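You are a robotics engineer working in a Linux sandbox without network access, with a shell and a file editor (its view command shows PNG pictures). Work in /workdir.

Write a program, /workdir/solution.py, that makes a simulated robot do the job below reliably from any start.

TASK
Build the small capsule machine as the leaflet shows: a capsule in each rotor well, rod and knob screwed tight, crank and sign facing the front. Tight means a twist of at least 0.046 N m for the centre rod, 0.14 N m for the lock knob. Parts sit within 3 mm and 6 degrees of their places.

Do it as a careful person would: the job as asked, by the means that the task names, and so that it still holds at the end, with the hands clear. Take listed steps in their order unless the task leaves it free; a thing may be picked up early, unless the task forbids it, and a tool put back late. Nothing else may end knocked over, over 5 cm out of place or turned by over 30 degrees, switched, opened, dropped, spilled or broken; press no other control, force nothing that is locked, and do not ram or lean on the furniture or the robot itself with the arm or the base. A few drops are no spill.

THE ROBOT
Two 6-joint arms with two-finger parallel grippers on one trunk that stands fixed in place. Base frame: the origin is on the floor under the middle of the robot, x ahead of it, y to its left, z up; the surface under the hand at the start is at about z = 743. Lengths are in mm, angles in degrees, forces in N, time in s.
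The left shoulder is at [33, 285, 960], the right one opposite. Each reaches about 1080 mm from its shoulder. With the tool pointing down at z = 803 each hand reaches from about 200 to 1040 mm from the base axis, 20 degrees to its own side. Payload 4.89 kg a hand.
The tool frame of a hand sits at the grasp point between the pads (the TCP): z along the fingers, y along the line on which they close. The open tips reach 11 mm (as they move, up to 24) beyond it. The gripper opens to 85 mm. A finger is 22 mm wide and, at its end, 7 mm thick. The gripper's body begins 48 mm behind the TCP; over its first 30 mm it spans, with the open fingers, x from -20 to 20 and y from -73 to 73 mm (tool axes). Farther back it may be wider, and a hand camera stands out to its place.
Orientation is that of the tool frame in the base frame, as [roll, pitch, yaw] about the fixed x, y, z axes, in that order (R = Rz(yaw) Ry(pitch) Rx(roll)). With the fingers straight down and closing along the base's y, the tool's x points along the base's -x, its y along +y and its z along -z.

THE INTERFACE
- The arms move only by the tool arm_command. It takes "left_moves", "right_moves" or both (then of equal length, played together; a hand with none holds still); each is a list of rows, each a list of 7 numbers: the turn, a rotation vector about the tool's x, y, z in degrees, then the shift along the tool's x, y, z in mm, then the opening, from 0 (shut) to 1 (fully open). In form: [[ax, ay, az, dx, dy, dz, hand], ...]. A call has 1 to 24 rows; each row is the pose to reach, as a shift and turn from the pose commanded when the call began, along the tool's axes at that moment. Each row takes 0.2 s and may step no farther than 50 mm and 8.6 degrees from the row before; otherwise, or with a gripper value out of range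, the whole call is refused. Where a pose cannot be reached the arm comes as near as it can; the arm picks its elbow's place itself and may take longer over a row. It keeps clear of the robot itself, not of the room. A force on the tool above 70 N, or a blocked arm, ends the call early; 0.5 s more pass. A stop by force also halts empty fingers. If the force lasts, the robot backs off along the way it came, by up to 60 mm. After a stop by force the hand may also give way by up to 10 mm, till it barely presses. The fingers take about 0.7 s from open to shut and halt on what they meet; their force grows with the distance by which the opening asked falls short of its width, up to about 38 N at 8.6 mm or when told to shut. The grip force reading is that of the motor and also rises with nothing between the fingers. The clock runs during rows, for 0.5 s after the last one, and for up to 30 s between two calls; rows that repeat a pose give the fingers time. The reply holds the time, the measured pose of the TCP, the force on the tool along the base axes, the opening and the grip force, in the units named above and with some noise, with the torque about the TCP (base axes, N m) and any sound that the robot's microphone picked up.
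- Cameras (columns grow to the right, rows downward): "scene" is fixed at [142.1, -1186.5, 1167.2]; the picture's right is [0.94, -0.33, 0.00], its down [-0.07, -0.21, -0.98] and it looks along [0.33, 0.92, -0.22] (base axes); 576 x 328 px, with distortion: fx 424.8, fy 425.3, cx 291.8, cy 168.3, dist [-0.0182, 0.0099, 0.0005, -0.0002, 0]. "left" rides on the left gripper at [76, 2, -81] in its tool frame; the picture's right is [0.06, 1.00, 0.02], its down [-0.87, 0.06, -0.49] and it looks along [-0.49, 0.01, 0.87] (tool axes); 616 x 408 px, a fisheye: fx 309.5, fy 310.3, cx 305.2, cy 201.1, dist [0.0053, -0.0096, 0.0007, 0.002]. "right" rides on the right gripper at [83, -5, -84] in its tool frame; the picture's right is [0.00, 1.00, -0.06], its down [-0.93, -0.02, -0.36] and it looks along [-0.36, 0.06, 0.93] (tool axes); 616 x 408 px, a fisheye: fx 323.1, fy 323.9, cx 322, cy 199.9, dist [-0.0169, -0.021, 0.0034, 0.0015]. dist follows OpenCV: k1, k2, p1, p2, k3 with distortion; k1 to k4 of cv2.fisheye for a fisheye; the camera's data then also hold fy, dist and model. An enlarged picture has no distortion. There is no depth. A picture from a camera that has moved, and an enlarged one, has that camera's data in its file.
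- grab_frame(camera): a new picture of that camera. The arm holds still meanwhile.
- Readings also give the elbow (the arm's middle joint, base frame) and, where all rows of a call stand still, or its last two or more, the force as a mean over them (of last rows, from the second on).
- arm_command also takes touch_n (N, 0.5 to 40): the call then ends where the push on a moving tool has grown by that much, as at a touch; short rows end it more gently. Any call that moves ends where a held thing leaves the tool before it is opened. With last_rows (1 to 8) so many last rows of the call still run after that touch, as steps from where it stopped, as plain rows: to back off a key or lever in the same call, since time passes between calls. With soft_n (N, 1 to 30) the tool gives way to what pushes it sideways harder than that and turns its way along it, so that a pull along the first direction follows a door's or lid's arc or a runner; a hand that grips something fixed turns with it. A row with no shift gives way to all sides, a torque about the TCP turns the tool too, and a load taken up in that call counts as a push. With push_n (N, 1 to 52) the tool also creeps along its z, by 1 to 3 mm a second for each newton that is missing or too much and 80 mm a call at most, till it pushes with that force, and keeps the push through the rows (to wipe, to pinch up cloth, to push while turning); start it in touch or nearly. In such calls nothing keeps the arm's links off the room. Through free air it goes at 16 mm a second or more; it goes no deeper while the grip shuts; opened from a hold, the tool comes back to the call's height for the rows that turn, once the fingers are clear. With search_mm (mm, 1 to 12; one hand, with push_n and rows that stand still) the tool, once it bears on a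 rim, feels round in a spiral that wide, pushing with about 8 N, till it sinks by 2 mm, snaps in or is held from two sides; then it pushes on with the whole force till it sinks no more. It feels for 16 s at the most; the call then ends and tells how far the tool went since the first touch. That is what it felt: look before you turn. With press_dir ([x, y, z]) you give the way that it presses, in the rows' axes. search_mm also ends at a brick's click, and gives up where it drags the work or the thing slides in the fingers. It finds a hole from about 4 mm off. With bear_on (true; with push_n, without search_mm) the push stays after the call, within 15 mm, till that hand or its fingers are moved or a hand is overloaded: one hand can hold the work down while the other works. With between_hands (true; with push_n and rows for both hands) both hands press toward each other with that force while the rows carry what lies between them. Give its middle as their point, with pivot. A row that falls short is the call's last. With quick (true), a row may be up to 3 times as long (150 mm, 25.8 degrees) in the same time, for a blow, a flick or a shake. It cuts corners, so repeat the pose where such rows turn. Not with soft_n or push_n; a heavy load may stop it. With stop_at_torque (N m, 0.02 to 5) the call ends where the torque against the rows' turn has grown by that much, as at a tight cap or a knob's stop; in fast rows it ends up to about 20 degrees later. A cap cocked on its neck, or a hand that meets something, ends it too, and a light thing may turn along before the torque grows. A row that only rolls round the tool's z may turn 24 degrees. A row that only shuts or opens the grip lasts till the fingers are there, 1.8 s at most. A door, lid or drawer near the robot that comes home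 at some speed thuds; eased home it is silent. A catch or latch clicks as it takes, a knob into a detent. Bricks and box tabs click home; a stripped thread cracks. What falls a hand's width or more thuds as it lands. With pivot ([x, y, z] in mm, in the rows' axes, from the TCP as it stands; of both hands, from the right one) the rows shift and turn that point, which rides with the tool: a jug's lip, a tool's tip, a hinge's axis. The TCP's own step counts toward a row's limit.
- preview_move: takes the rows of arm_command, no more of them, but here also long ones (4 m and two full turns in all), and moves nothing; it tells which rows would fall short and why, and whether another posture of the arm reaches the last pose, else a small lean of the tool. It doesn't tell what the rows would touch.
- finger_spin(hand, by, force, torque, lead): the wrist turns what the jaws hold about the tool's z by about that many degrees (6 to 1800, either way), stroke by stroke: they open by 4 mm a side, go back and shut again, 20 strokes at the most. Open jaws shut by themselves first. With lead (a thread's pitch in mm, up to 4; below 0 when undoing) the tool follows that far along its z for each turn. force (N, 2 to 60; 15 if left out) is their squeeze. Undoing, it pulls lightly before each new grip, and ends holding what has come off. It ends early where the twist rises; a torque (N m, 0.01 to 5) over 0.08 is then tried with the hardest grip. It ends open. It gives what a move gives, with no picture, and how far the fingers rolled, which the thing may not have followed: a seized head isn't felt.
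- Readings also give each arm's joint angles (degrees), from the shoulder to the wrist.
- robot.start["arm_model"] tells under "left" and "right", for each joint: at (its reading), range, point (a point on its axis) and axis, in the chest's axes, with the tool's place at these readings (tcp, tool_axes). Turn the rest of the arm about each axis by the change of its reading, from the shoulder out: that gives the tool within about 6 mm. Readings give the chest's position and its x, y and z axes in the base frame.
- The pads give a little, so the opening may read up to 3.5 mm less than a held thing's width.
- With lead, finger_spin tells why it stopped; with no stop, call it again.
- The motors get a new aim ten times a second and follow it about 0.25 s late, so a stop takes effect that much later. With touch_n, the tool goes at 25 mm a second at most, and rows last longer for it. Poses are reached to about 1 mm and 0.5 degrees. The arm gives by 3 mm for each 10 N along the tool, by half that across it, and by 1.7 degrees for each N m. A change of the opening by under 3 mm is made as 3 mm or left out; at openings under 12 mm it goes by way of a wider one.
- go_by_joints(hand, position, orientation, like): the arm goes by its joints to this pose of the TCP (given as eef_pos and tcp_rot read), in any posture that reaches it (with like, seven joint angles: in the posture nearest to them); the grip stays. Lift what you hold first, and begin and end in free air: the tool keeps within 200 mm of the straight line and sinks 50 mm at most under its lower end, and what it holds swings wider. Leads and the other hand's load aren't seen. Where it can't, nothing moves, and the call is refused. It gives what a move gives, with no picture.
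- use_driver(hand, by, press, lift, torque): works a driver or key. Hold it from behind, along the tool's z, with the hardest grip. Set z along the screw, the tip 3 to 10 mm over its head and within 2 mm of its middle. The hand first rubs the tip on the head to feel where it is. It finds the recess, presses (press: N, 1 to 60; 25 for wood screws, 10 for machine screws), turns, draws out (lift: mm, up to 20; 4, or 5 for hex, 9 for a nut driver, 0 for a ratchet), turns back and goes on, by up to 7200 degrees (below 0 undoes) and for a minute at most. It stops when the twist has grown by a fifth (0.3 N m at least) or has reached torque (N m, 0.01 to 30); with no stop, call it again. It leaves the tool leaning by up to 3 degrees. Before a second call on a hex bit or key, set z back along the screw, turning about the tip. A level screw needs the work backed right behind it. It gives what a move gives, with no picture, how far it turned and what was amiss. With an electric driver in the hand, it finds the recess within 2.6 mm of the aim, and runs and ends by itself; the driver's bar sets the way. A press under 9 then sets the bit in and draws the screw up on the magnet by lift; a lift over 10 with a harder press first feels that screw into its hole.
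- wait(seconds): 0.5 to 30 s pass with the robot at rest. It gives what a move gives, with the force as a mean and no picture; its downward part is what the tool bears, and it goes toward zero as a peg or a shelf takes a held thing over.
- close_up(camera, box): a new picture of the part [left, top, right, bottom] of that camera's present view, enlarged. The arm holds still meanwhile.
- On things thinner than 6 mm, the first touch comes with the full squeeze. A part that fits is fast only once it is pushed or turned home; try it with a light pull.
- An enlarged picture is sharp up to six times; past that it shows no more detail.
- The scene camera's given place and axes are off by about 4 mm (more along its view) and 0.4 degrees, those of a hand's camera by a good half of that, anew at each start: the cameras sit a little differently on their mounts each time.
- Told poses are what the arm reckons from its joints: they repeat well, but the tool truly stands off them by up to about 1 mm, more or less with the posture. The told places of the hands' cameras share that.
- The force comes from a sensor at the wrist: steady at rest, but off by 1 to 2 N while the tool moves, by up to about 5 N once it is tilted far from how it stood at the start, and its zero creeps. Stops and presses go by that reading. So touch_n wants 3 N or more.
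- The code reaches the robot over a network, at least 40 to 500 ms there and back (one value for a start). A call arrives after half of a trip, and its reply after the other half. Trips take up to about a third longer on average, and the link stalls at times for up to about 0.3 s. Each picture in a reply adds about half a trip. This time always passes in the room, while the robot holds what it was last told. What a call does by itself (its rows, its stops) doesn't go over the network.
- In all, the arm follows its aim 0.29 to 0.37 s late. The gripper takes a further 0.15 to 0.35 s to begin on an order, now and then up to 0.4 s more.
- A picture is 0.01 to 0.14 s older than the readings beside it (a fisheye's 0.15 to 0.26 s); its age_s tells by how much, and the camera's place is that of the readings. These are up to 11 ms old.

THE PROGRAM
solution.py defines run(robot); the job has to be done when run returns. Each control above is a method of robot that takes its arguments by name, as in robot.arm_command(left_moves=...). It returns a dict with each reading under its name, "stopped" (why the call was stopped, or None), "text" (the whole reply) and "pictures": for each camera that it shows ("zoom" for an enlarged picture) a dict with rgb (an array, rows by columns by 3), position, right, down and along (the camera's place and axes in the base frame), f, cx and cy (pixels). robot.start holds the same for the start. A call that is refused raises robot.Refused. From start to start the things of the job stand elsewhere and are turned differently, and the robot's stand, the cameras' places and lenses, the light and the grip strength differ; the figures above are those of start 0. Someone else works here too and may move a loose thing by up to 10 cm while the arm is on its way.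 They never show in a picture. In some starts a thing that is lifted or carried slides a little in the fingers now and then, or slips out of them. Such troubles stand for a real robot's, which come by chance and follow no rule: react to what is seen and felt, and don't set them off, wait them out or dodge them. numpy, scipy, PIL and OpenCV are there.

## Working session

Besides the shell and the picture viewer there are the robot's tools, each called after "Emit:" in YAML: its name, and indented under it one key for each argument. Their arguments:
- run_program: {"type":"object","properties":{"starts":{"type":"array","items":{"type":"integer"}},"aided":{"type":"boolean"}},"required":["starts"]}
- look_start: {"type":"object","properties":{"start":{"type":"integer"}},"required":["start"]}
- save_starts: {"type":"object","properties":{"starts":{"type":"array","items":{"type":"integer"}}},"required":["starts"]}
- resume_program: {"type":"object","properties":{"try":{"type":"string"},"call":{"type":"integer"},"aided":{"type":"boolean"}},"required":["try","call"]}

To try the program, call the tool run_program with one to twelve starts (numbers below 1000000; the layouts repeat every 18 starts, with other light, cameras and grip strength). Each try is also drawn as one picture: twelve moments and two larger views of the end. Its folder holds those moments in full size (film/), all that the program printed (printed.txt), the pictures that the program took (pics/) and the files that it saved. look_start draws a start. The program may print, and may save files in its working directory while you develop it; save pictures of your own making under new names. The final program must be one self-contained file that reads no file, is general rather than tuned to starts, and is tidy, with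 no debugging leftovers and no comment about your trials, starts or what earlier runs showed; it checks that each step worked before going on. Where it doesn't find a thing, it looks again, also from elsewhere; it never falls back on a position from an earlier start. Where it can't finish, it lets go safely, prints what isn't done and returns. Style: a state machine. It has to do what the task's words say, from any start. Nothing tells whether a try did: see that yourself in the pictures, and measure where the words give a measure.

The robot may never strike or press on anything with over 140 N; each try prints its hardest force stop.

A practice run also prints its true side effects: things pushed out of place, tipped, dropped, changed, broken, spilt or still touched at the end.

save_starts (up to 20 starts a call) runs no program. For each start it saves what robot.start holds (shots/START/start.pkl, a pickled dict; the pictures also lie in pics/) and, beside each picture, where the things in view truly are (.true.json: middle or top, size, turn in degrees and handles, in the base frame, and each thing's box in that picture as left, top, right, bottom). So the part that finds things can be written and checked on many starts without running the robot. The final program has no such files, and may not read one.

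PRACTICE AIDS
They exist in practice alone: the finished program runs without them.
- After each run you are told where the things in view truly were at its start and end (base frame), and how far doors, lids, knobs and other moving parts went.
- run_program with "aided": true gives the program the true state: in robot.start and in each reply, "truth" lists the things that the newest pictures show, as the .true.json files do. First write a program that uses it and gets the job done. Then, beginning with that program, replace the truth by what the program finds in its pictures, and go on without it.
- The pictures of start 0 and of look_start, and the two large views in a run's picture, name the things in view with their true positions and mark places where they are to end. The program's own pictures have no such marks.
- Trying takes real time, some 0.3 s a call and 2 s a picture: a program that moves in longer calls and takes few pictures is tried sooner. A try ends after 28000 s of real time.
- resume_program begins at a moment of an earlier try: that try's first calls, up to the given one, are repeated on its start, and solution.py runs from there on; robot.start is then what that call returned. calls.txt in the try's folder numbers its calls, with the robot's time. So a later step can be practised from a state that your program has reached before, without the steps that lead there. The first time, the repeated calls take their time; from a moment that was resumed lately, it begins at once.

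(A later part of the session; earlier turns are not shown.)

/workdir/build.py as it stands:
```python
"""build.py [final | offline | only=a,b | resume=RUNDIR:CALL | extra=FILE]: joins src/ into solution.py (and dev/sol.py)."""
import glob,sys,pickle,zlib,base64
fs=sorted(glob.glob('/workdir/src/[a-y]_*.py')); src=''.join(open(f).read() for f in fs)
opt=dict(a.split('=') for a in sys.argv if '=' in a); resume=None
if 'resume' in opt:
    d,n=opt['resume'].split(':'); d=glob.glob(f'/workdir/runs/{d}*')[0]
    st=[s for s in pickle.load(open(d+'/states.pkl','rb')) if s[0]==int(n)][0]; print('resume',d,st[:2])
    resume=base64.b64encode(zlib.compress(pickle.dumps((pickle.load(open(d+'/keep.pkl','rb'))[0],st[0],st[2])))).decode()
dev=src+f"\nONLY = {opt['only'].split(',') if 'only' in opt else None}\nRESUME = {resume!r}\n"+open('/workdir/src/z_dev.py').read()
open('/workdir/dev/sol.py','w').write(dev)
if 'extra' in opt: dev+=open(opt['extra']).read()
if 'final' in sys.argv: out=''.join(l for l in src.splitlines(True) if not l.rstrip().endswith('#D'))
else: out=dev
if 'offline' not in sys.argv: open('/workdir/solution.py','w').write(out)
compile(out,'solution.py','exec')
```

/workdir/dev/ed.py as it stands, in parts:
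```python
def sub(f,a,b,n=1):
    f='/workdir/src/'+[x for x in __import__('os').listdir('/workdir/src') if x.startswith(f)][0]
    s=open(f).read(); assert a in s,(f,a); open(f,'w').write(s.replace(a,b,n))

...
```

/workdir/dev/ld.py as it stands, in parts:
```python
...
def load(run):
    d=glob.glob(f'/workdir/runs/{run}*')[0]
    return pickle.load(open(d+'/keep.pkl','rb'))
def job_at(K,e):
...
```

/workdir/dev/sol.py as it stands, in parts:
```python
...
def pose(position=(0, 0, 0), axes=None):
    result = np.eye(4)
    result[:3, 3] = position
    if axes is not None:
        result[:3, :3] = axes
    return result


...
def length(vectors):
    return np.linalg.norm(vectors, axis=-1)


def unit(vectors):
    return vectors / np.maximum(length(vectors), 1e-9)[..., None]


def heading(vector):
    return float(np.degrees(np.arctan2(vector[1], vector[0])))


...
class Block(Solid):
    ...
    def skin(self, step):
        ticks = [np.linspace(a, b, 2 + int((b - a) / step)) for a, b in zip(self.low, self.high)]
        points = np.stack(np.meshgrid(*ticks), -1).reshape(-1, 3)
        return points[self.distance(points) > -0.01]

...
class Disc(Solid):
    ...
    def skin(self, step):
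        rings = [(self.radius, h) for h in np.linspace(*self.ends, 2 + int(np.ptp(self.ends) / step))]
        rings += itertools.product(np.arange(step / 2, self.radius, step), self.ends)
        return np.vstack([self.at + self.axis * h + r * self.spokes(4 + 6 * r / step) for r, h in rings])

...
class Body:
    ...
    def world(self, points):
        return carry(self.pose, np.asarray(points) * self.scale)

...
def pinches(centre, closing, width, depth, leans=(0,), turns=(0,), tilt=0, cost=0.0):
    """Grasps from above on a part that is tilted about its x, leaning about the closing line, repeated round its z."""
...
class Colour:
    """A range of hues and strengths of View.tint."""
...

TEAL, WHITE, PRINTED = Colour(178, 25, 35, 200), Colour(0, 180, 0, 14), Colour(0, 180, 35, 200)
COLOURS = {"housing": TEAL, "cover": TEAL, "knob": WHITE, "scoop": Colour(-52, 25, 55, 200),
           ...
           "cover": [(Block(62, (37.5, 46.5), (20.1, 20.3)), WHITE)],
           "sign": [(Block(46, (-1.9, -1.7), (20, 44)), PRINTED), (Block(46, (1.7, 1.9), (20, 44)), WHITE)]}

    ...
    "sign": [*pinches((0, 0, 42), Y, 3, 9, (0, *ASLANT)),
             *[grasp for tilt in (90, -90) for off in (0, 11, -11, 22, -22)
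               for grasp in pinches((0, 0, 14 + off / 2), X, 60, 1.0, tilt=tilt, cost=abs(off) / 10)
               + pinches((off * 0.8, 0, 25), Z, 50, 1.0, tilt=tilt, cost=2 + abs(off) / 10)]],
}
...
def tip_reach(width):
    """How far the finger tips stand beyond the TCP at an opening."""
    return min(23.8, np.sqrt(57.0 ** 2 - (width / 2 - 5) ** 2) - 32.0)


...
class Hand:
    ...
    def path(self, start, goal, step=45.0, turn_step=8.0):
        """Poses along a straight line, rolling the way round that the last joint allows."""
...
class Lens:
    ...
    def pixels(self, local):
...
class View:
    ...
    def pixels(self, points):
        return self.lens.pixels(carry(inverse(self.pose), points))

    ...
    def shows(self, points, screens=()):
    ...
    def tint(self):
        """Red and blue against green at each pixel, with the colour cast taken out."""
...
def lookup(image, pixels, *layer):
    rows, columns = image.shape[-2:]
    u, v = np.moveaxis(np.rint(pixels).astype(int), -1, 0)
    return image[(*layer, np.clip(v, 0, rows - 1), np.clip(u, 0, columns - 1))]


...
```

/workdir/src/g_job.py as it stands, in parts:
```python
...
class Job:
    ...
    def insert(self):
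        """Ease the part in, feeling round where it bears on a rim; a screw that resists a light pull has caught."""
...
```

```bash
cd /workdir && sed -n 331,600p src/g_job.py; cat src/z_dev.py
```

```text
            return State.INSPECT
        if not self.room.loose(self.step.part):
            return State.INSPECT if self.step.part == "scoop" else State.SURVEY
        plan = first(plans_for(self.room, self.steps, self.visits[State.SET_DOWN] < 2))
        if plan is None:
            return State.SHOVE
        log('plan', plan.part.name, plan.hand.name, 'seat' if plan.base else 'over' if plan.onward else plan.seat[:2, 3], plan.grasp.cost, plan.opening, plan.way[-1])  #D
        self.plan = plan
        return State.APPROACH

    # ------------------------------------------------------------ states: taking and carrying

    def approach(self):
        """Hover over the part and see exactly how it lies."""
        plan, part, hand, things = self.plan, self.part, self.plan.hand, self.room.things
        self.post_watcher()
        views, face, fallen = [], heading(part.pose[:3, 1]), part.name in TILTS and self.visits[State.RECOVER] > 0
        doubtful = fallen or part.pose[2, 2] < 0.99 or part.name == "sign"
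        if doubtful and self.look_from(hand, part.middle, (face, face + 180), 55, 200):
            views.append(self.rig.close_up(hand, part.middle, part.radius + 25))
        hand.opening = plan.opening
        self.travel(hand, plan.tool(part.pose) @ shift(z=-BACK_OFF))
        views.append(self.rig.close_up(hand, part.middle, part.radius + 25))
        keep('hover_' + part.name, views)  #D
        rated = settle(views, [part], things, 10, 1.2, (0.7, 0, 0, 20), (0,) * (len(views) == 1), 1.0, fallen)
        rating, seen = best([(1.1 * rated[0][0], rated[0][1]), *rated])
        expected, part.pose = part.pose, seen.pose
        share = fit(views[-1:], [part], [free(part, (0.3, 0.3, 0.1, 0, 0, 0.3))], things, (1, 0.7, 0.5))
        log('hover', [r for r, _ in rated], share, delta(expected, part.pose))  #D
        shot('hover_' + part.name, views, [part], things)  #D
        if rating < 0.2 or share < 0.35:
            self.room.misses.append(part.moved(expected))
            part.pose = expected
            raise Trouble(f"the {part.name} is not where it was")
        self.taken_from = part.pose
        return State.GRIP if apart(expected, part.pose)[1] < 30 else State.PLAN

    def feel_ground(self, hand, tool):
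        """Touch what the part lies on and correct the tool's pose; for a flat part, both tips are to bear on it."""
        rig, part, unloaded = self.rig, self.part, hand.torque
        if rig.feel(hand, shift(z=part.bottom - 3 - hand.body().bottom) @ hand.aim, step=0.7, force=3):
            for angle in (0.6, 0.4, 0.25) if np.ptp(part.skin[:, 2]) < 6 else ():
                levelling = turn(X, angle * np.sign((hand.torque - unloaded) @ tool[:3, 0]))
                log('level', (hand.torque - unloaded) @ tool[:3, 0], hand.force[2])  #D
                rig.slide(hand, hand.aim @ levelling @ shift(z=angle))
                tool = tool @ levelling @ shift(z=0.6)
            tool = shift(z=min(2.0, hand.body().bottom - part.bottom)) @ tool
        rig.feel(hand, tool, force=8)
        return tool

    def grip(self):
        """Shut the fingers on the part and lift it."""
        rig, plan, part, hand = self.rig, self.plan, self.part, self.plan.hand
        hold, tool = plan.hold, plan.tool(part.pose)
        rig.slide(hand, tool @ shift(z=-BACK_OFF + 5), settle=0)
        rig.feel(hand, tool, step=5)
        if hand.body(tool, plan.width).bottom < part.bottom + 2 and not hand.other.load:
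            tool = self.feel_ground(hand, tool)
        if apart(hand.pose, tool)[0] < 2.5:
            rig.set_jaws(hand, plan.width - (6 if part.name == "capsule" else 12))
        log('grip', hand.width, plan.width, delta(tool, hand.pose)[:3], hand.force)  #D
        if not max(1.0, plan.width - 3.5) < hand.width < plan.width + 2:
            rig.set_jaws(hand, plan.opening)
            rig.slide(hand, tool @ shift(z=-STAND_OFF if hand.other.load else -BACK_OFF))
            raise Trouble(f"the fingers missed the {part.name}")
        seen = inverse(hand.pose) @ part.pose
        hand.take(part, pose((seen[:3, 3] - hold[:3, 3]) * (1, 0, 1)) @ hold)
        if hand.other.load:
            self.let_go(hand.other, STAND_OFF)
            self.park(hand.other)
        elif plan.base and length(np.linspace(*plan.stations()[-2:], 20)[:, :3, 3] - part.pose[:3, 3]).min() < 12:
            return State.ALIGN
        else:
            rig.slide(hand, shift(z=LIFT) @ hand.aim, step=10, settle=0)
        return State.CARRY

    def bring(self):
        plan, hand = self.plan, self.plan.hand
        self.travel(hand, plan.stations()[0] @ inverse(hand.hold))
        return State.ALIGN if plan.base else State.HAND_OVER if plan.onward else State.SET_DOWN

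    def set_down(self):
        plan, hand = self.plan, self.plan.hand
        self.rig.feel(hand, shift(z=-0.5) @ plan.seat @ inverse(hand.hold))
        self.let_go(hand)
        self.part.pose = plan.seat
        return State.PLAN

    def make_room(self):
        """Part a thing that the fingers cannot get round from what is in their way, then look again."""
        stroke = first(shove(self.room, part, self.step) for part in self.room.loose(self.step.part))
        if stroke is None:
            raise Trouble(f"no hand can bring the {self.step.part} to its seat")
        hand, (above, *line, away) = stroke
        log('shove', hand.name, line[0][:3, 3], line[-1][:3, 3], line[0][:3, 2])  #D
        hand.opening = SHOVING_WIDTH
        self.travel(hand, above)
        if self.rig.feel(hand, line[0], step=5) and apart(hand.pose, line[0])[0] > 3:
            away = above
        else:
            self.rig.feel(hand, line[-1], step=5, force=12)
        self.rig.slide(hand, away, step=15)
        return State.SURVEY

    def hand_over(self):
        """Bring the free hand before the part that the other holds out, and see how the part sits there."""
        plan = self.plan = self.plan.onward
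        part, hand = self.part, plan.hand
        hand.opening = plan.opening
        self.travel(hand, plan.tool(part.pose) @ shift(z=-STAND_OFF))
        self.rig.slide(hand, plan.tool(part.pose) @ shift(z=-BACK_OFF), step=20)
        views = [self.rig.close_up(h, part.middle, part.radius + 25) for h in (hand.other, hand)]
        keep('over_' + part.name, views)  #D
        self.see_in_fingers(hand.other, views)
        before = part.pose  #D
        fit(views[-1:], [part], [free(part, (0.7, 0.7, 0.7))], (), (1.5, 1, 0.7, 0.5))
        log('offered', delta(before, part.pose))  #D
        shot('over_' + part.name, views, [part])  #D
        hand.other.hold = inverse(hand.other.pose) @ part.pose
        return State.GRIP

    # ------------------------------------------------------------ states: fitting

    def align(self):
        """See how the part sits in the fingers and where its seat is, and bring it to the mouth of the seat."""
        plan, part, hand, things = self.plan, self.part, self.plan.hand, self.room.things
        if self.watcher is None:
            self.post_watcher()
        for look in range(2):
            views, freedoms = self.look_at_machine(plan.stations()[-2][:3, 3])
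            freedoms.append(self.see_in_fingers(hand, views))
            if plan.base is not self.housing:
                freedoms.append(free(plan.base, (0.3, 0.3, 0.2, 0, 0, 0.5)))
            fit(views, [*self.landmarks(), part], freedoms, things, (1.5, 1.0, 0.6, 0.5))
            shot('work_' + part.name, views, [*self.landmarks(), part], things)  #D
            hand.hold = inverse(hand.pose) @ part.pose
            if part.name == "capsule":
                hand.hold = pose(carry(inverse(hand.pose), part.middle), plan.hold[:3, :3]) @ shift(z=-plan.width / 2)
            if look == 0:
                self.rig.feel(hand, *[station @ inverse(hand.hold) for station in plan.stations()[:-1]], step=6)
        return State.INSERT

    def remaining(self):
        """How far the part is from the end of its way in, and the direction of that way."""
        stations = self.plan.stations()
        inward = unit(stations[-1][:3, 3] - stations[-2][:3, 3])
        return (stations[-1][:3, 3] - self.part.pose[:3, 3]) @ inward, inward

    def insert(self):
        """Ease the part in, feeling round where it bears on a rim; a screw that resists a light pull has caught."""
        rig, plan, hand, step = self.rig, self.plan, self.plan.hand, self.step
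        tools, near = [station @ inverse(hand.hold) for station in plan.stations()], 2.7 + step.spare
        rig.feel(hand, tools[-2], tools[-1], step=2.5, force=5)
        left, inward = self.remaining()
        log('insert', left, delta(plan.stations()[-1], self.part.pose)[:3], hand.force)  #D
        for rows, push in ((10, {"push_n": 6}), (2, {"push_n": 8, "search_mm": 3})):
            if left > near:
                rig.follow(hand, [hand.aim] * rows, press_dir=list(inward @ hand.aim[:3, :3]), **push)
                left, inward = self.remaining()
                log('search' if rows == 2 else 'pushed', left, delta(plan.stations()[-1], self.part.pose), hand.force)  #D
        mouth = pose((tools[-2][:3, 3] - hand.aim[:3, 3]) @ inward * inward) @ hand.aim
        if left <= near or step.torque and rig.feel(hand, mouth, step=2, force=3):
            return State.RUN_DOWN if step.torque else State.RELEASE
        rig.slide(hand, mouth, tools[0], step=8)
        if self.visits[State.ALIGN] % 4 == 0:
            raise Trouble(f"the {step.part} does not go in")
        return State.ALIGN

    def run_down(self):
        """Spin the part down its thread till the twist begins to rise."""
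        rig, plan, hand = self.rig, self.plan, self.plan.hand
        if hand.load is not None:
            hand.load, square = None, plan.tool(self.part.pose)
            if length((square - hand.pose)[:2, 3]) > 1.2 or apart(square, hand.pose)[1] > 1.5:
                rig.set_jaws(hand, hand.width + 6)
                rig.slide(hand, square, step=3)
        reply = rig.call("finger_spin", hand=hand.name, by=1800, force=20, torque=0.03, lead=1.0)
        hand.rest()
        hand.opening = plan.width + 8
        return State.TIGHTEN if reply["stopped"] else State.RUN_DOWN

    def tighten(self):
        """Turn on to well above the twist that is asked for, pressing down so that the housing stays put."""
        rig, plan, hand, asked = self.rig, self.plan, self.plan.hand, self.step.torque
        height = plan.tool(plan.base.pose @ plan.seat)[2, 3] + 2
        rig.slide(hand, hand.rolled(shift(z=height - hand.aim[2, 3]) @ hand.aim, -140))
        unloaded, twists = hand.torque[2], []
        rig.set_jaws(hand, 0)
        if abs(hand.width - plan.width) > 3.5:
            self.let_go(hand)
            raise Trouble(f"the {self.part.name} is not on its thread")
        while hand.roll(hand.aim) < 140 and (len(twists) < 8 or max(twists[-3:]) > 0.04):
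            rows = [hand.aim @ turn(Z, angle) for angle in (0, 0, 2, 4, 6, 8)]
            rig.follow(hand, rows, push_n=5 + 60 * asked)
            twists.append(hand.torque[2] - unloaded)
            log('twist', twists[-1], hand.force, hand.pose[:3, 3])  #D
            if sum(reading > 1.7 * asked + 0.05 for reading in twists[-3:]) >= 2:
                return State.RELEASE
        return State.RELEASE if np.median(twists[-5:]) > 1.2 * asked else State.RUN_DOWN

    def release(self):
        self.let_go(self.plan.hand, 100 if self.part.name in ("capsule", "guard") else BACK_OFF)
        return State.PUSH_HOME if self.part.name == "scoop" else State.CHECK

    def push_home(self):
        """Push the scoop the rest of its way with the finger tips."""
        rig, room, housing, width = self.rig, self.room, self.housing, 20
        inward, face, cloud = housing.pose[:3, 1], housing.world((0, -74.5, 19)), room.cloud()
        homes = [pose(face, (housing.pose @ turn(X, lean))[:3, :3]) @ shift(y=-10) @ turn(Z, roll) @ POINTING_DOWN
                 @ shift(z=1 - tip_reach(width)) for lean in (20, 30, 40) for roll in (90, -90)]
        ways = [(hand, [pose(-28 * inward) @ home @ shift(z=-BACK_OFF), pose(-28 * inward) @ home, home])
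                for hand in rig.hands for home in homes]
        ways.sort(key=lambda way: sum(apart(way[0].pose, way[1][0])))
        for hand, (above, before, home) in ways:
            if (all(room.allows(hand, tool, width, cloud, 2) for tool in (above, before))
                    and room.allows(hand, home, width, cloud[cloud[:, 2] > face[2] + 15], 1)):
                hand.opening = width
                self.travel(hand, above)
                rig.slide(hand, before, step=15)
                rig.feel(hand, pose(inward) @ home, step=2, force=3)
                log('push', (hand.pose[:3, 3] - home[:3, 3]) @ inward)  #D
                rig.slide(hand, before, above, step=15)
                return State.INSPECT if room.built("scoop") else State.CHECK
        raise Trouble("no hand can push the scoop home")

    def check(self):
        part, plan = self.part, self.plan
        seat = self.room.machine[plan.base] @ plan.seat
        part.pose = self.housing.pose @ seat
        views, _ = self.look_at_machine(part.pose[:3, 3])
        proud, tilt = self.see_on_seat(part, seat, views, -self.remaining()[1])
        if (proud > 2.5 or tilt > 5) and not self.step.torque:
            return State.PUSH_HOME if part.name == "scoop" else State.PLAN
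        self.tick_off(part, seat)
        return State.PLAN

    def inspect(self):
        """Look into the scoop's bay from the side: nothing holds the scoop there, and from above it does not show."""
        room, step = self.room, first(step for step in STEPS if step.part == "scoop")
        room.forget("scoop")
        self.steps = [step] + [other for other in self.steps if other is not step]
        scoop, seat = room.model("scoop"), pose(np.array(step.seats[0]) * room.scale)
        face, inward = self.housing.world((0, -70, 25)), self.housing.pose[:3, 1]
        for hand in sorted(self.rig.hands, key=lambda hand: hand.base @ inward):
            self.park(hand.other)
            if self.look_from(hand, face, heading(inward) + np.array([-60, 60]), 35, 260):
                views, _ = self.look_at_machine(face, [hand])
                proud, _ = self.see_on_seat(scoop, seat, views, -inward, least=0.32)
                room.things.append(scoop)
                self.tick_off(scoop, seat)
                return State.PUSH_HOME if proud > 2.2 else State.PLAN if self.steps else State.END
        raise Trouble("no camera gets a view of the scoop")

    def recover(self):
        for hand in self.rig.hands:
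            self.put_down(hand)
        return State.SURVEY


def run(robot):
    Job(robot).run()


# ======== development harness
import pickle, time, traceback
np.set_printoptions(precision=2, suppress=True, linewidth=200)
_LOG = []; _KEEP = []; _N = [0, 0.0, time.time()]; _JOB = []; _TRUTH = {}
NAMES = {'machine housing': 'housing', 'prize scoop': 'scoop', 'coin plate': 'plate', 'capsule rotor': 'rotor', 'mini capsule': 'capsule', 'rotor guard': 'guard', 'capsule hopper': 'hopper', 'hopper cover': 'cover', 'header sign': 'sign', 'centre rod': 'rod', 'lock knob': 'knob', 'slotted holder': 'sign holder', 'capsule holder': 'capsule holder', 'leaflet': 'leaflet'}
def _fmt(a):
    if isinstance(a, (float, np.floating)): return f'{a:.3f}' if abs(a) < 2 else f'{a:.1f}'
    if isinstance(a, dict): return '{' + ' '.join(f'{k}:{_fmt(v)}' for k, v in a.items()) + '}'
    if isinstance(a, np.ndarray): return '[' + ' '.join(f'{v:.2f}' for v in a.ravel()) + ']'
    if isinstance(a, (list, tuple)): return '(' + ' '.join(map(_fmt, a)) + ')'
    return str(a)
def log(*a):
    line = f'{_N[0]:3d} {_N[1]:5.0f}s {time.time() - _N[2]:4.0f}r ' + ' '.join(map(_fmt, a))
    _LOG.append(line)
    if not _JOB: print(line)
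def delta(a, b):
    d = inverse(a) @ b
    return np.r_[d[:3, 3], rotation_vector(d)]
def overlay(view, bodies, screens=()):
    im = np.ascontiguousarray(view.rgb).copy()
    for i, b in enumerate(bodies):
        for u in view.pixels(b.world(view.edges(b, screens)[:, :3])):
            cv2.circle(im, tuple(np.round(u * 16).astype(int).tolist()), 12, (255, 0, 0) if i == len(bodies) - 1 else (0, 255, 0), -1, cv2.LINE_AA, 4)
    return im[::-1, ::-1]
def shot(tag, views, bodies, screens=()):
    if _JOB: cv2.imwrite(f'o{_N[0]:03d}_{tag}.jpg', np.hstack([cv2.resize(overlay(v, bodies, screens), (616, 616)) for v in views])[..., ::-1])
def keep(tag, views):
    if not _JOB: return
    job = _JOB[0]
    _KEEP.append(dict(tag=tag, call=_N[0], views=[dict(pic={k: v for k, v in w.picture.items() if k != 'rgb'}, jpg=cv2.imencode('.jpg', w.rgb, [cv2.IMWRITE_JPEG_QUALITY, 97, cv2.IMWRITE_JPEG_SAMPLING_FACTOR, cv2.IMWRITE_JPEG_SAMPLING_FACTOR_444])[1], hand=w.hand.name, hands=w.hands_state) for w in views],
                      things=[(t.name, t.pose.copy(), t.scale, t in job.room.machine, bool(job.plan) and t is job.part) for t in job.room.things], table=job.room.table,
                      mounts=[h.mount_error.copy() for h in job.rig.hands], truth=_TRUTH.get('last')))
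_view_init = View.__init__
def _vi(self, picture, hand, hands):
    _view_init(self, picture, hand, hands); self.picture = picture; self.hands_state = [(h.pose.copy(), h.width) for h in hands]
View.__init__ = _vi
_call = Rig.call
def _c(self, control, **kw):
    _N[0] += 1
    r = _call(self, control, **kw)
    _N[1] = r.get('clock', _N[1])
    if r.get('truth'): _TRUTH['last'] = r['truth']
    extra = [l.replace('the force on the tool changed by as much as was asked; the commanded pose now lies on the row\'s line, as far along as the tool got', 'touch') for l in r['text'].split('\n') if not l.startswith(('left_', 'right_', 'chest', 'clock', 'left joints', 'right joints', 'taken', 'head pan')) and 'of its own' not in l]
    if extra: log('   >', control, extra)
    return r
Rig.call = _c
def truth_body(t, scale):
    name = NAMES[t['name']]; shape = SHAPES[name]
    F = pose(t['centre']) @ turn(Z, t['yaw']) @ turn(X, t['tilt'])
    if name == 'leaflet':
        return Body(shape, F @ shift(0, -t['size'][1] / 2 + 3, -t['size'][2] / 2) @ turn(X, -25), t['size'][0] / 430, name)
    mid = {'housing': (0, -3.8, 56.4), 'plate': (0, -11, 26), 'knob': (0, 0, 10.5), 'rod': (0, 0, 46.8)}.get(name, shape.middle)
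    return Body(shape, F @ pose(-np.array(mid) * scale), scale, name)
def audit(job):
    log('things', ' '.join(f"{t.name.replace(' ', '_')}:{t.middle[0]:.0f},{t.middle[1]:.0f},{t.middle[2] - job.room.table:.0f}/{heading(t.pose[:3, 0]):.0f}" for t in job.room.things if t not in job.room.machine))
    if not _JOB: return
    ims = [cv2.resize(overlay(v, job.room.things, job.room.things), (616, 408)) for v in job.views[-8:]]
    cv2.imwrite(f'survey{_N[0]:03d}.jpg', np.vstack([np.hstack(ims[i:i + 2]) for i in range(0, len(ims) - 1, 2)])[..., ::-1])
import io
_STATES = []
def _named(job):
    d = {('shape', k): v for k, v in SHAPES.items()}; d['robot'] = job.rig.robot; d['job'] = job
    d.update({('step', i): v for i, v in enumerate(STEPS)}); d.update({('state', v.name): v for v in State})
    d.update({('grasp', k, i): g for k, v in GRASPS.items() for i, g in enumerate(v)})
    d.update({('class', k): v for k, v in globals().items() if isinstance(v, type) and v.__module__ == Job.__module__})
    return d
def mark(job):
    log('--', job.state.name, job.steps[0].part if job.steps else '')
    if not _JOB: return
    ids = {id(v): k for k, v in _named(job).items()}; f = io.BytesIO()
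    class P(pickle.Pickler):
        def persistent_id(self, o): return 'view' if isinstance(o, View) else ids.get(id(o))
    P(f).dump({k: v for k, v in job.__dict__.items() if k != 'handlers'}); _STATES.append((_N[0], job.state.name, f.getvalue()))
def restore(job, blob):
    named = _named(job)
    class U(pickle.Unpickler):
        def persistent_load(self, k): return named.get(k)
    job.__dict__.update(U(io.BytesIO(blob)).load())
    r = job.room; r.__dict__.setdefault('misses', [])
    if r.borders is not None and len(r.borders) == 3: r.borders = np.vstack([r.borders, (0, 0, 0, 700) - r.borders[0]])
def run(robot):
    if RESUME:
        import base64, zlib, types
        first, _N[0], blob = pickle.loads(zlib.decompress(base64.b64decode(RESUME)))
        start = dict(first['start'], pictures={h: dict(p, rgb=np.zeros((408, 616, 3), np.uint8)) for h, p in first['pics'].items()})
        job = Job(types.SimpleNamespace(start=start)); job.rig.robot = robot; restore(job, blob); _KEEP.append(first)
    else:
        job = Job(robot)
        _KEEP.append(dict(tag='start', start={k: v for k, v in robot.start.items() if k != 'pictures'}, pics={h: {k: v for k, v in robot.start['pictures'][h].items() if k != 'rgb'} for h in HANDS}))
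    _JOB.append(job); _N[2] = time.time()
    if ONLY is not None: job.steps = [s for s in job.steps if s.part in ONLY]
    try:
        job.run()
    except Exception:
        log(traceback.format_exc()); print(traceback.format_exc()[-300:])
    log('end; left to do:', [s.part for s in job.steps], 'cpu', time.process_time())
    open('log.txt', 'w').write('\n'.join(_LOG) + '\n')
    pickle.dump(_KEEP, open('keep.pkl', 'wb')); pickle.dump(_STATES, open('states.pkl', 'wb'))
```

```bash
cd /workdir && cat dev/ld.py dev/ed.py dev/x_drop2.py dev/x_grip.py; ls runs | tr '\n' ' '
```

```text
"""Rebuild a Job from a run's keep.pkl."""
from sol import *
import glob
class R:
    Refused=Exception
@functools.lru_cache(maxsize=1)
def load(run):
    d=glob.glob(f'/workdir/runs/{run}*')[0]
    return pickle.load(open(d+'/keep.pkl','rb'))
def job_at(K,e):
    r=R(); s=K[0]
    r.start=dict(s['start']); r.start['pictures']={h:dict(p,rgb=np.zeros((408,616,3),np.uint8) if 'shape' not in p else np.zeros(p['shape'],np.uint8)) for h,p in s['pics'].items()}
    job=Job(r); job.room.table=e['table']; job.room.things=[]; job.room.machine={}
    for n,p,sc,m,ispart in e['things']:
        b=Body(SHAPES[n],p.copy(),sc,n); job.room.things.append(b)
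        if n=='housing': job.housing=b
        if m: job.room.machine[b]=None
        if ispart: job.plan=Plan(b,None,None)
    job.room.machine={b:inverse(job.housing.pose)@b.pose for b in sorted(job.room.machine or [job.housing],key=lambda b:b.name!='housing')}
    for h,m in zip(job.rig.hands,e['mounts']): h.mount_error=m
    views=[]
    for v in e['views']:
        for h,(p,w) in zip(job.rig.hands,v['hands']): h.pose=h.aim=p; h.width=h.opening=w
        views.append(View(dict(v['pic'],rgb=cv2.imdecode(v['jpg'],1)),job.rig.hands[HANDS.index(v['hand'])],job.rig.hands))
    return job,views
def state_at(run,call,name=None):
    d=glob.glob(f'/workdir/runs/{run}*')[0]; K=load(run); job,_=job_at(K,dict(table=743,things=[],mounts=[],views=[]))
    st=[s for s in pickle.load(open(d+'/states.pkl','rb')) if s[0]<=call and name in (None,s[1])][-1]; restore(job,st[2]); return job,K
def sub(f,a,b,n=1):
    f='/workdir/src/'+[x for x in __import__('os').listdir('/workdir/src') if x.startswith(f)][0]
    s=open(f).read(); assert a in s,(f,a); open(f,'w').write(s.replace(a,b,n))

def between(f,a,b,new):
    import os
    p='/workdir/src/'+[x for x in os.listdir('/workdir/src') if x.startswith(f)][0]; s=open(p).read(); i=s.index(a); j=s.index(b,i) if b else len(s); open(p,'w').write(s[:i]+new+s[j:])
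_run = run; _bring = Job.bring; _set_down = Job.set_down
def fitting(*a, **k): return True
def run(robot):
    global ONLY
    rng = np.random.default_rng(int(robot.start['pictures']['left']['rgb'].sum()))
    ONLY = ['rod', 'sign', 'plate', str(rng.choice(['hopper', 'hopper', 'scoop', 'rotor', 'knob', 'cover', 'guard']))]; dropped = set()
    def nxt(self, result):
        log('RESULT', self.step.part, result); self.steps.pop(0); self.visits = collections.Counter(); return State.PLAN
    def make_plan(self):
        self.place_machine(self.housing.pose)
        if not self.steps: return State.END
        if self.visits[State.SURVEY] > 3: return nxt(self, 'FAILED')
        part = first(self.room.loose(self.step.part))
        if part is None: return State.SURVEY
        plan = first(shiftings(self.room, part, 2))
        if plan is None: return State.SHOVE
        self.plan = plan
        return State.APPROACH
    def bring(self):
        hand, part = self.plan.hand, self.part
        if part.name in dropped: return _bring(self)
        dropped.add(part.name)
        at = self.housing.world((0, 0, dict(plate=130, scoop=130, hopper=210, rod=130, rotor=130).get(part.name, 200)))
        way = self.clear_way(hand, pose(at - part.pose[:3, 3]) @ hand.aim) or [shift(z=100) @ hand.aim]
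        poses = [hand.aim] + [p for a, b in zip([hand.aim] + way, way) for p in hand.path(a, b, 20)]
        k = int(rng.integers(1, max(2, min(len(poses) - 6, 12)))); hand.load = None
        self.rig.follow(hand, poses[:k]); hand.opening = min(85, hand.width + 9); self.rig.follow(hand, poses[k:k + 3])
        log('DROP', part.name, carry(hand.pose @ hand.hold, part.shape.middle) - self.room.table * Z)
        return State.RECOVER
    def set_down(self):
        _set_down(self); return nxt(self, 'ok')
    Job.bring = bring; Job.make_plan = make_plan; Job.set_down = set_down
    _audit = audit
    def audit2(job):
        _audit(job); log('truth', [(t['centre'][:2], round(t['centre'][2] - job.room.table), t['tilt'], t['yaw']) for t in _TRUTH['all'].values() if NAMES[t['name']] == job.step.part][-1:], [(b.middle - job.room.table * Z).round() for b in job.room.loose(job.step.part)]); _TRUTH['all'].clear()
    globals()['audit'] = audit2; _TRUTH['all'] = {}; _frame = Rig.frame
    def frame(self, hand):
        v = _frame(self, hand); _TRUTH['all'].update({(t['name'], *t['centre']): t for t in _TRUTH.get('last') or () if t['name'] in NAMES}); return v
    Rig.frame = frame
    globals()['print'] = lambda *a: None
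    _run(robot)
def grip(self):
    rig, plan, part, hand = self.rig, self.plan, self.part, self.plan.hand
    hold, tool = plan.hold, plan.tool(part.pose)
    rig.slide(hand, tool @ shift(z=-BACK_OFF + 5), settle=0); rig.feel(hand, tool, step=5)
    rig.feel(hand, shift(z=part.bottom - 3 - hand.body().bottom) @ hand.aim, step=0.7, force=3)
    log('touch', hand.body().bottom - part.bottom, hand.force)
    tool = shift(z=min(2.0, hand.body().bottom - part.bottom)) @ tool; w = plan.width
    rig.slide(hand, shift(z=5) @ tool); rig.slide(hand, shift(z=6) @ tool); Hand.arrive = lambda self, goal: None
    for tilt in (0, 1, -1, 2, -2):
        out = []
        for dz in (0.5, -0.5, -1.5, -2.5, -3.5):
            rig.slide(hand, shift(z=dz) @ tool @ turn(X, tilt), step=3); rig.set_jaws(hand, w - 12)
            out.append(f'{dz}:{"OK" if hand.width > w - 2 else "--"} z{(hand.pose - tool)[2, 3]:.1f} F{hand.force[2]:.0f} a{delta(tool, hand.pose)[3]:.1f};')
            rig.set_jaws(hand, plan.opening)
        log('EXP', tilt, *out)
    rig.slide(hand, shift(z=50) @ tool)
    return State.END
Job.grip = grip
002_start1 003_start1 004_start1 006_start1 007_start1 008_start12 008_start7 009_start12 009_start7 010_start12 011_start12 012_start36 012_start37 012_start38 012_start39 012_start40 012_start41 012_start42 012_start44 012_start45 012_start46 012_start47 012_start49 013_start54 013_start56 013_start59 013_start61 014_start73 014_start75 014_start76 014_start80 014_start81 014_start82 014_start83 014_start84 014_start85 014_start86 014_start87 014_start88 015_start103 015_start104 015_start107 015_start93 015_start96 015_start98 016_start0 016_start12 016_start16 016_start7 016_start8 016_start9 017_start16 017_start7 017_start8 018_start108 018_start109 018_start110 018_start111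 018_start112 018_start113 019_start114 019_start115 019_start116 019_start117 019_start118 019_start119 020_start119 021_start120 021_start121 021_start122 021_start123 021_start124 021_start125 022_start124 023_start126 023_start127 023_start128 023_start129 023_start130 023_start131 024_start108 024_start109 024_start111 024_start112 024_start114 024_start115 024_start117 024_start120 025_start114 026_start114 
```

```bash
cd /workdir && python3 build.py offline && cd dev && cat > t27.py <<'E'
from ld import *
import os
ims=[]
for run in sorted(os.listdir('../runs')):
    if run[:3] not in ('018','019','021','023'): continue
    try: K=load(run)
    except Exception: continue
    for e in K[1:]:
        if e['tag'] in('hover_sign','align_sign'):
            job,views=job_at(K,e); p=job.part; out=[]
            for v in views:
                c=-unit(v.eye-p.middle)@p.pose[:3,1]
                if c>0.25:
                    r=[]
                    for zs in ((2,8),(13,19),(41,47)):
                        pts=p.world(Block(50,(-1.9,-1.7),zs).skin(3)); pts=pts[v.shows(pts,job.room.things)]
                        if len(pts)<8: r.append('-'); continue
                        t=np.median(np.stack([lookup(v.tint[...,i],v.pixels(pts)) for i in (0,1)],1),0)
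                        r.append(f'{heading(t):.0f}/{length(t):.0f}')
                    out.append(f'{c:.2f}:'+' '.join(r))
                else: out.append(f'{c:.2f}')
            print(run,e['tag'][:5],out)
E
OMP_NUM_THREADS=1 python3 t27.py | awk '{k=$1$2; if(!(k in s)){s[k]=1; print}}'
```

```text
018_start108 hover ['-0.63', '-0.02']
018_start108 align ['-0.02', '0.94:172/11 26/54 24/54']
018_start109 hover ['-0.64', '0.03']
018_start109 align ['0.04', '0.94:158/12 6/42 1/49']
018_start110 hover ['-0.64', '-0.00']
018_start110 align ['-0.01', '0.94:168/14 24/70 20/67']
018_start111 hover ['-0.42', '-0.01']
018_start111 align ['-0.02', '-0.90']
018_start112 hover ['-0.64', '0.02']
018_start112 align ['0.02', '-0.78']
018_start113 hover ['-0.64', '0.03']
018_start113 align ['0.04', '0.94:157/7 18/67 16/66']
019_start114 hover ['-0.64', '-0.02']
019_start114 align ['-0.03', '-0.93']
019_start115 hover ['-0.64', '0.01']
019_start115 align ['0.02', '-0.94']
019_start116 hover ['-0.64', '-0.02']
019_start116 align ['-0.02', '-0.94']
019_start117 hover ['-0.64', '-0.01']
019_start117 align ['-0.01', '0.91:164/10 28/71 24/84']
019_start118 hover ['-0.64', '0.00']
019_start118 align ['0.00', '-0.94']
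019_start119 hover ['-0.63', '0.01']
019_start119 align ['0.00', '-0.78']
021_start120 hover ['-0.64', '0.02']
021_start120 align ['0.03', '0.91:131/8 10/72 7/72']
021_start121 hover ['-0.64', '-0.03']
021_start121 align ['-0.03', '-0.90']
021_start122 hover ['-0.64', '-0.00']
021_start122 align ['-0.00', '0.93:145/7 21/68 15/69']
021_start123 hover ['-0.65', '-0.03']
021_start123 align ['-0.05', '0.92:141/7 12/60 9/61']
021_start125 hover ['-0.64', '-0.01']
021_start125 align ['-0.02', '0.93:170/13 27/66 21/74']
023_start126 hover ['-0.64', '-0.01']
023_start126 align ['-0.01', '0.92:167/11 12/64 8/65']
023_start127 hover ['-0.64', '0.02']
023_start127 align ['0.02', '0.94:165/13 28/71 23/74']
023_start128 hover ['-0.42', '-0.01']
023_start128 align ['-0.01', '-0.93']
023_start130 hover ['-0.64', '0.01']
023_start130 align ['0.01', '-0.79']
023_start131 hover ['-0.64', '0.01']
023_start131 align ['0.00', '0.93:160/8 8/61 5/54']
```

```bash
cd /workdir && cp -r src /tmp/src_v026 && cd dev && python3 - <<'E'
from ed import *
sub('b_','TEAL, WHITE, PRINTED = Colour(178, 25, 35, 200), Colour(0, 180, 0, 14), Colour(0, 180, 35, 200)','TEAL, WHITE, PINK = Colour(178, 25, 35, 200), Colour(0, 180, 0, 14), Colour(20, 35, 30, 200)')
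sub('b_','''"sign": [(Block(46, (-1.9, -1.7), (20, 44)), PRINTED), (Block(46, (1.7, 1.9), (20, 44)), WHITE)]}''','''"sign": [(Block(50, (-1.9, -1.7), (30, 47)), PINK), (Block(50, (-1.9, -1.7), (2, 8)), WHITE),
                    (Block(50, (1.7, 1.9), (5, 45)), WHITE)]}''')
sub('b_','''             *[grasp for tilt in (90, -90) for off in (0, 11, -11, 22, -22)
               for grasp in pinches((0, 0, 14 + off / 2), X, 60, 1.0, tilt=tilt, cost=abs(off) / 10)
               + pinches((off * 0.8, 0, 25), Z, 50, 1.0, tilt=tilt, cost=2 + abs(off) / 10)]],''','''             *[grasp for tilt in (90, -90) for off in (0, 11, -11, 22, -22) for depth in (1.0, 5.0)
               for grasp in pinches((0, 0, 14 + off / 2), X, 60, depth, tilt=tilt, cost=5 - depth + abs(off) / 10)
               + pinches((off * 0.8, 0, 25), Z, 50, depth, tilt=tilt, cost=7 - depth + abs(off) / 10)]],''')
E
python3 - <<'E'
import sys; sys.path.insert(0,'/workdir/dev')
from ld import *
K=load('023_start126')
for e in K[1:4]:
    print(e['tag'],[{k:v for k,v in w['pic'].items() if k in('f','cx','cy')} for w in e['views'][:2]], cv2.imdecode(e['views'][0]['jpg'],1).shape)
print([ (w,tip_reach(w)) for w in (50,60,68,70,78)])
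E
grep -h "truth\|RESULT\|DROP\|find sign\|find rod" ../runs/024_start11[127]/log.txt | cut -c1-220 | head -60
```

```text
survey [{'f': 299.2, 'cx': 310.2, 'cy': 203.3}, {'f': 320.8, 'cx': 297.2, 'cy': 198.5}] (408, 616, 3)
calib [{'f': 766.0, 'cx': 308.5, 'cy': 307.3}, {'f': 698.1, 'cx': 314.4, 'cy': 310.1}] (616, 616, 3)
hover_plate [{'f': 970.3, 'cx': 306.7, 'cy': 307.8}, {'f': 885.0, 'cx': 264.3, 'cy': 231.9}] (616, 616, 3)
[(50, np.float64(21.376024580330075)), (60, np.float64(19.22499389946279)), (68, np.float64(17.071376585541188)), (70, np.float64(16.466483264210538)), (78, np.float64(13.749316934791494))]
 36    72s  106r find sign holder ((0.500 0 1) (0.370 0 1))
 36    72s  136r find sign ((0.330 0 5) (0.170 0 5))
 36    72s  137r find rod ((0.300 0 5) (0.040 0 5))
 36    72s  138r truth (((443.0 -225.0) 11 53 151.0)) ([442.00 -226.00 10.00])
 48   128s  171r DROP plate [474.79 -203.97 147.98]
 64   150s  217r find sign holder ((0.480 0 1) (0.360 0 1))
 64   150s  226r find sign ((0.360 0 5) (0.120 0 5))
 64   150s  227r find rod ((0.280 0 5) (0.100 0 5))
 64   150s  292r truth (((518.0 -181.0) 16 137 168.0)) ([520.00 -181.00 10.00])
 85   216s  397r find sign holder ((0.500 0 0) (0.400 0 1))
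 85   216s  413r find sign ((0.260 0 4) (0.240 0 4))
 85   216s  415r find rod ((0.280 0 5) (0.020 0 6))
 85   216s  456r truth (((518.0 -181.0) 16 137 168.0)) ([518.00 -180.00 14.00])
 98   273s  491r RESULT plate ok
107   290s  504r DROP rod [575.25 32.72 187.50]
123   311s  588r find sign holder ((0.490 0 1) (0.370 0 1))
123   311s  615r find sign ((0.280 0 4) (0.190 0 4))
123   311s  626r find rod ((0.260 90 0) (0.200 90 83) (0.160 90 0) (0.130 0 5))
123   311s  626r truth (((566.0 -19.0) 16 104 -139.0)) ([572.00 -21.00 6.00])
147   388s  745r find sign holder ((0.480 0 1) (0.390 0 1))
147   388s  771r find sign ((0.370 0 5) (0.100 0 5))
147   388s  803r find rod ((0.140 90 13) (0.140 90 0) (0.110 0 5) (0.100 0 0))
147   388s  804r truth (((566.0 -19.0) 16 104 -139.0)) ()
163   440s  873r find sign holder ((0.510 0 0) (0.350 0 1))
163   440s  892r find sign ((0.270 0 4) (0.230 0 4))
163   440s  920r find rod ((0.170 90 0) (0.080 90 13) (0.080 0 82) (0.070 90 82))
163   440s  921r truth (((566.0 -19.0) 16 104 -139.0)) ([392.00 -457.00 5.00])
179   490s 1078r find sign holder ((0.500 0 1) (0.360 0 1))
179   490s 1099r find sign ((0.280 0 5) (0.250 0 5))
179   490s 1117r find rod ((0.150 90 83) (0.140 90 0) (0.140 0 5) (0.090 90 17))
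179   490s 1118r truth (((566.0 -19.0) 16 104 -139.0)) ()
179   490s 1118r RESULT rod FAILED
188   536s 1143r DROP guard [479.56 -70.35 141.95]
204   558s 1189r find sign holder ((0.500 0 1) (0.370 0 1))
204   558s 1208r find sign ((0.310 0 5) (0.240 0 5))
204   558s 1211r find rod ((0.130 0 5) (0.070 90 0) (0.040 0 6) (0.030 0 0))
204   558s 1223r truth (((486.0 -71.0) 12 0 -165.0)) ([485.00 -72.00 11.00])
220   608s 1265r find sign holder ((0.490 0 0) (0.380 0 1))
220   608s 1272r find sign ((0.380 0 4) (0.120 0 4))
220   608s 1274r find rod ((0.120 0 5) (0.090 0 5) (0.040 0 0) (0.030 90 0))
220   608s 1285r truth (((486.0 -71.0) 12 0 -165.0)) ([484.00 -71.00 11.00])
233   662s 1317r RESULT guard ok
244   683s 1332r DROP sign [401.93 -433.40 98.80]
260   706s 1373r find sign holder ((0.410 0 1) (0.370 0 1))
260   706s 1386r find rod ((0.170 90 0) (0.150 0 5) (0.140 90 1) (0.110 0 0))
260   706s 1399r find sign ((0.390 -90 16) (0.380 0 5) (0.200 -90 0) (0.170 0 5))
260   706s 1399r truth (((374.0 -426.0) 19 90 80.0)) ([335.00 -534.00 29.00])
276   756s 1443r find sign holder ((0.400 0 1) (0.350 0 1))
276   756s 1452r find rod ((0.130 90 0) (0.100 0 5) (0.090 0 5) (0.050 90 0))
276   756s 1460r find sign ((0.330 -90 16) (0.280 0 5) (0.220 -90 0) (0.100 0 5))
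276   756s 1460r truth (((374.0 -426.0) 19 90 80.0)) ([334.00 -531.00 29.00])
302   828s 1518r find sign holder ((0.410 0 1) (0.340 0 1))
302   828s 1527r find rod ((0.160 90 0) (0.130 0 0) (0.050 0 5) (0.020 0 6))
302   828s 1535r find sign ((0.390 -90 17) (0.330 0 5) (0.170 -90 0) (0.140 -90 0))
302   828s 1536r truth (((374.0 -426.0) 19 90 80.0)) ([374.00 -427.00 18.00])
336   924s 1635r find sign holder ((0.430 0 1) (0.340 0 1))
336   924s 1644r find rod ((0.160 90 0) (0.150 0 5) (0.130 0 0) (0.100 90 1))
336   924s 1653r find sign ((0.380 -90 16) (0.330 0 5) (0.190 -90 0) (0.170 0 5))
336   924s 1653r truth (((373.0 -427.0) 19 90 80.0)) ([373.00 -427.00 18.00])
336   924s 1653r RESULT sign FAILED
```

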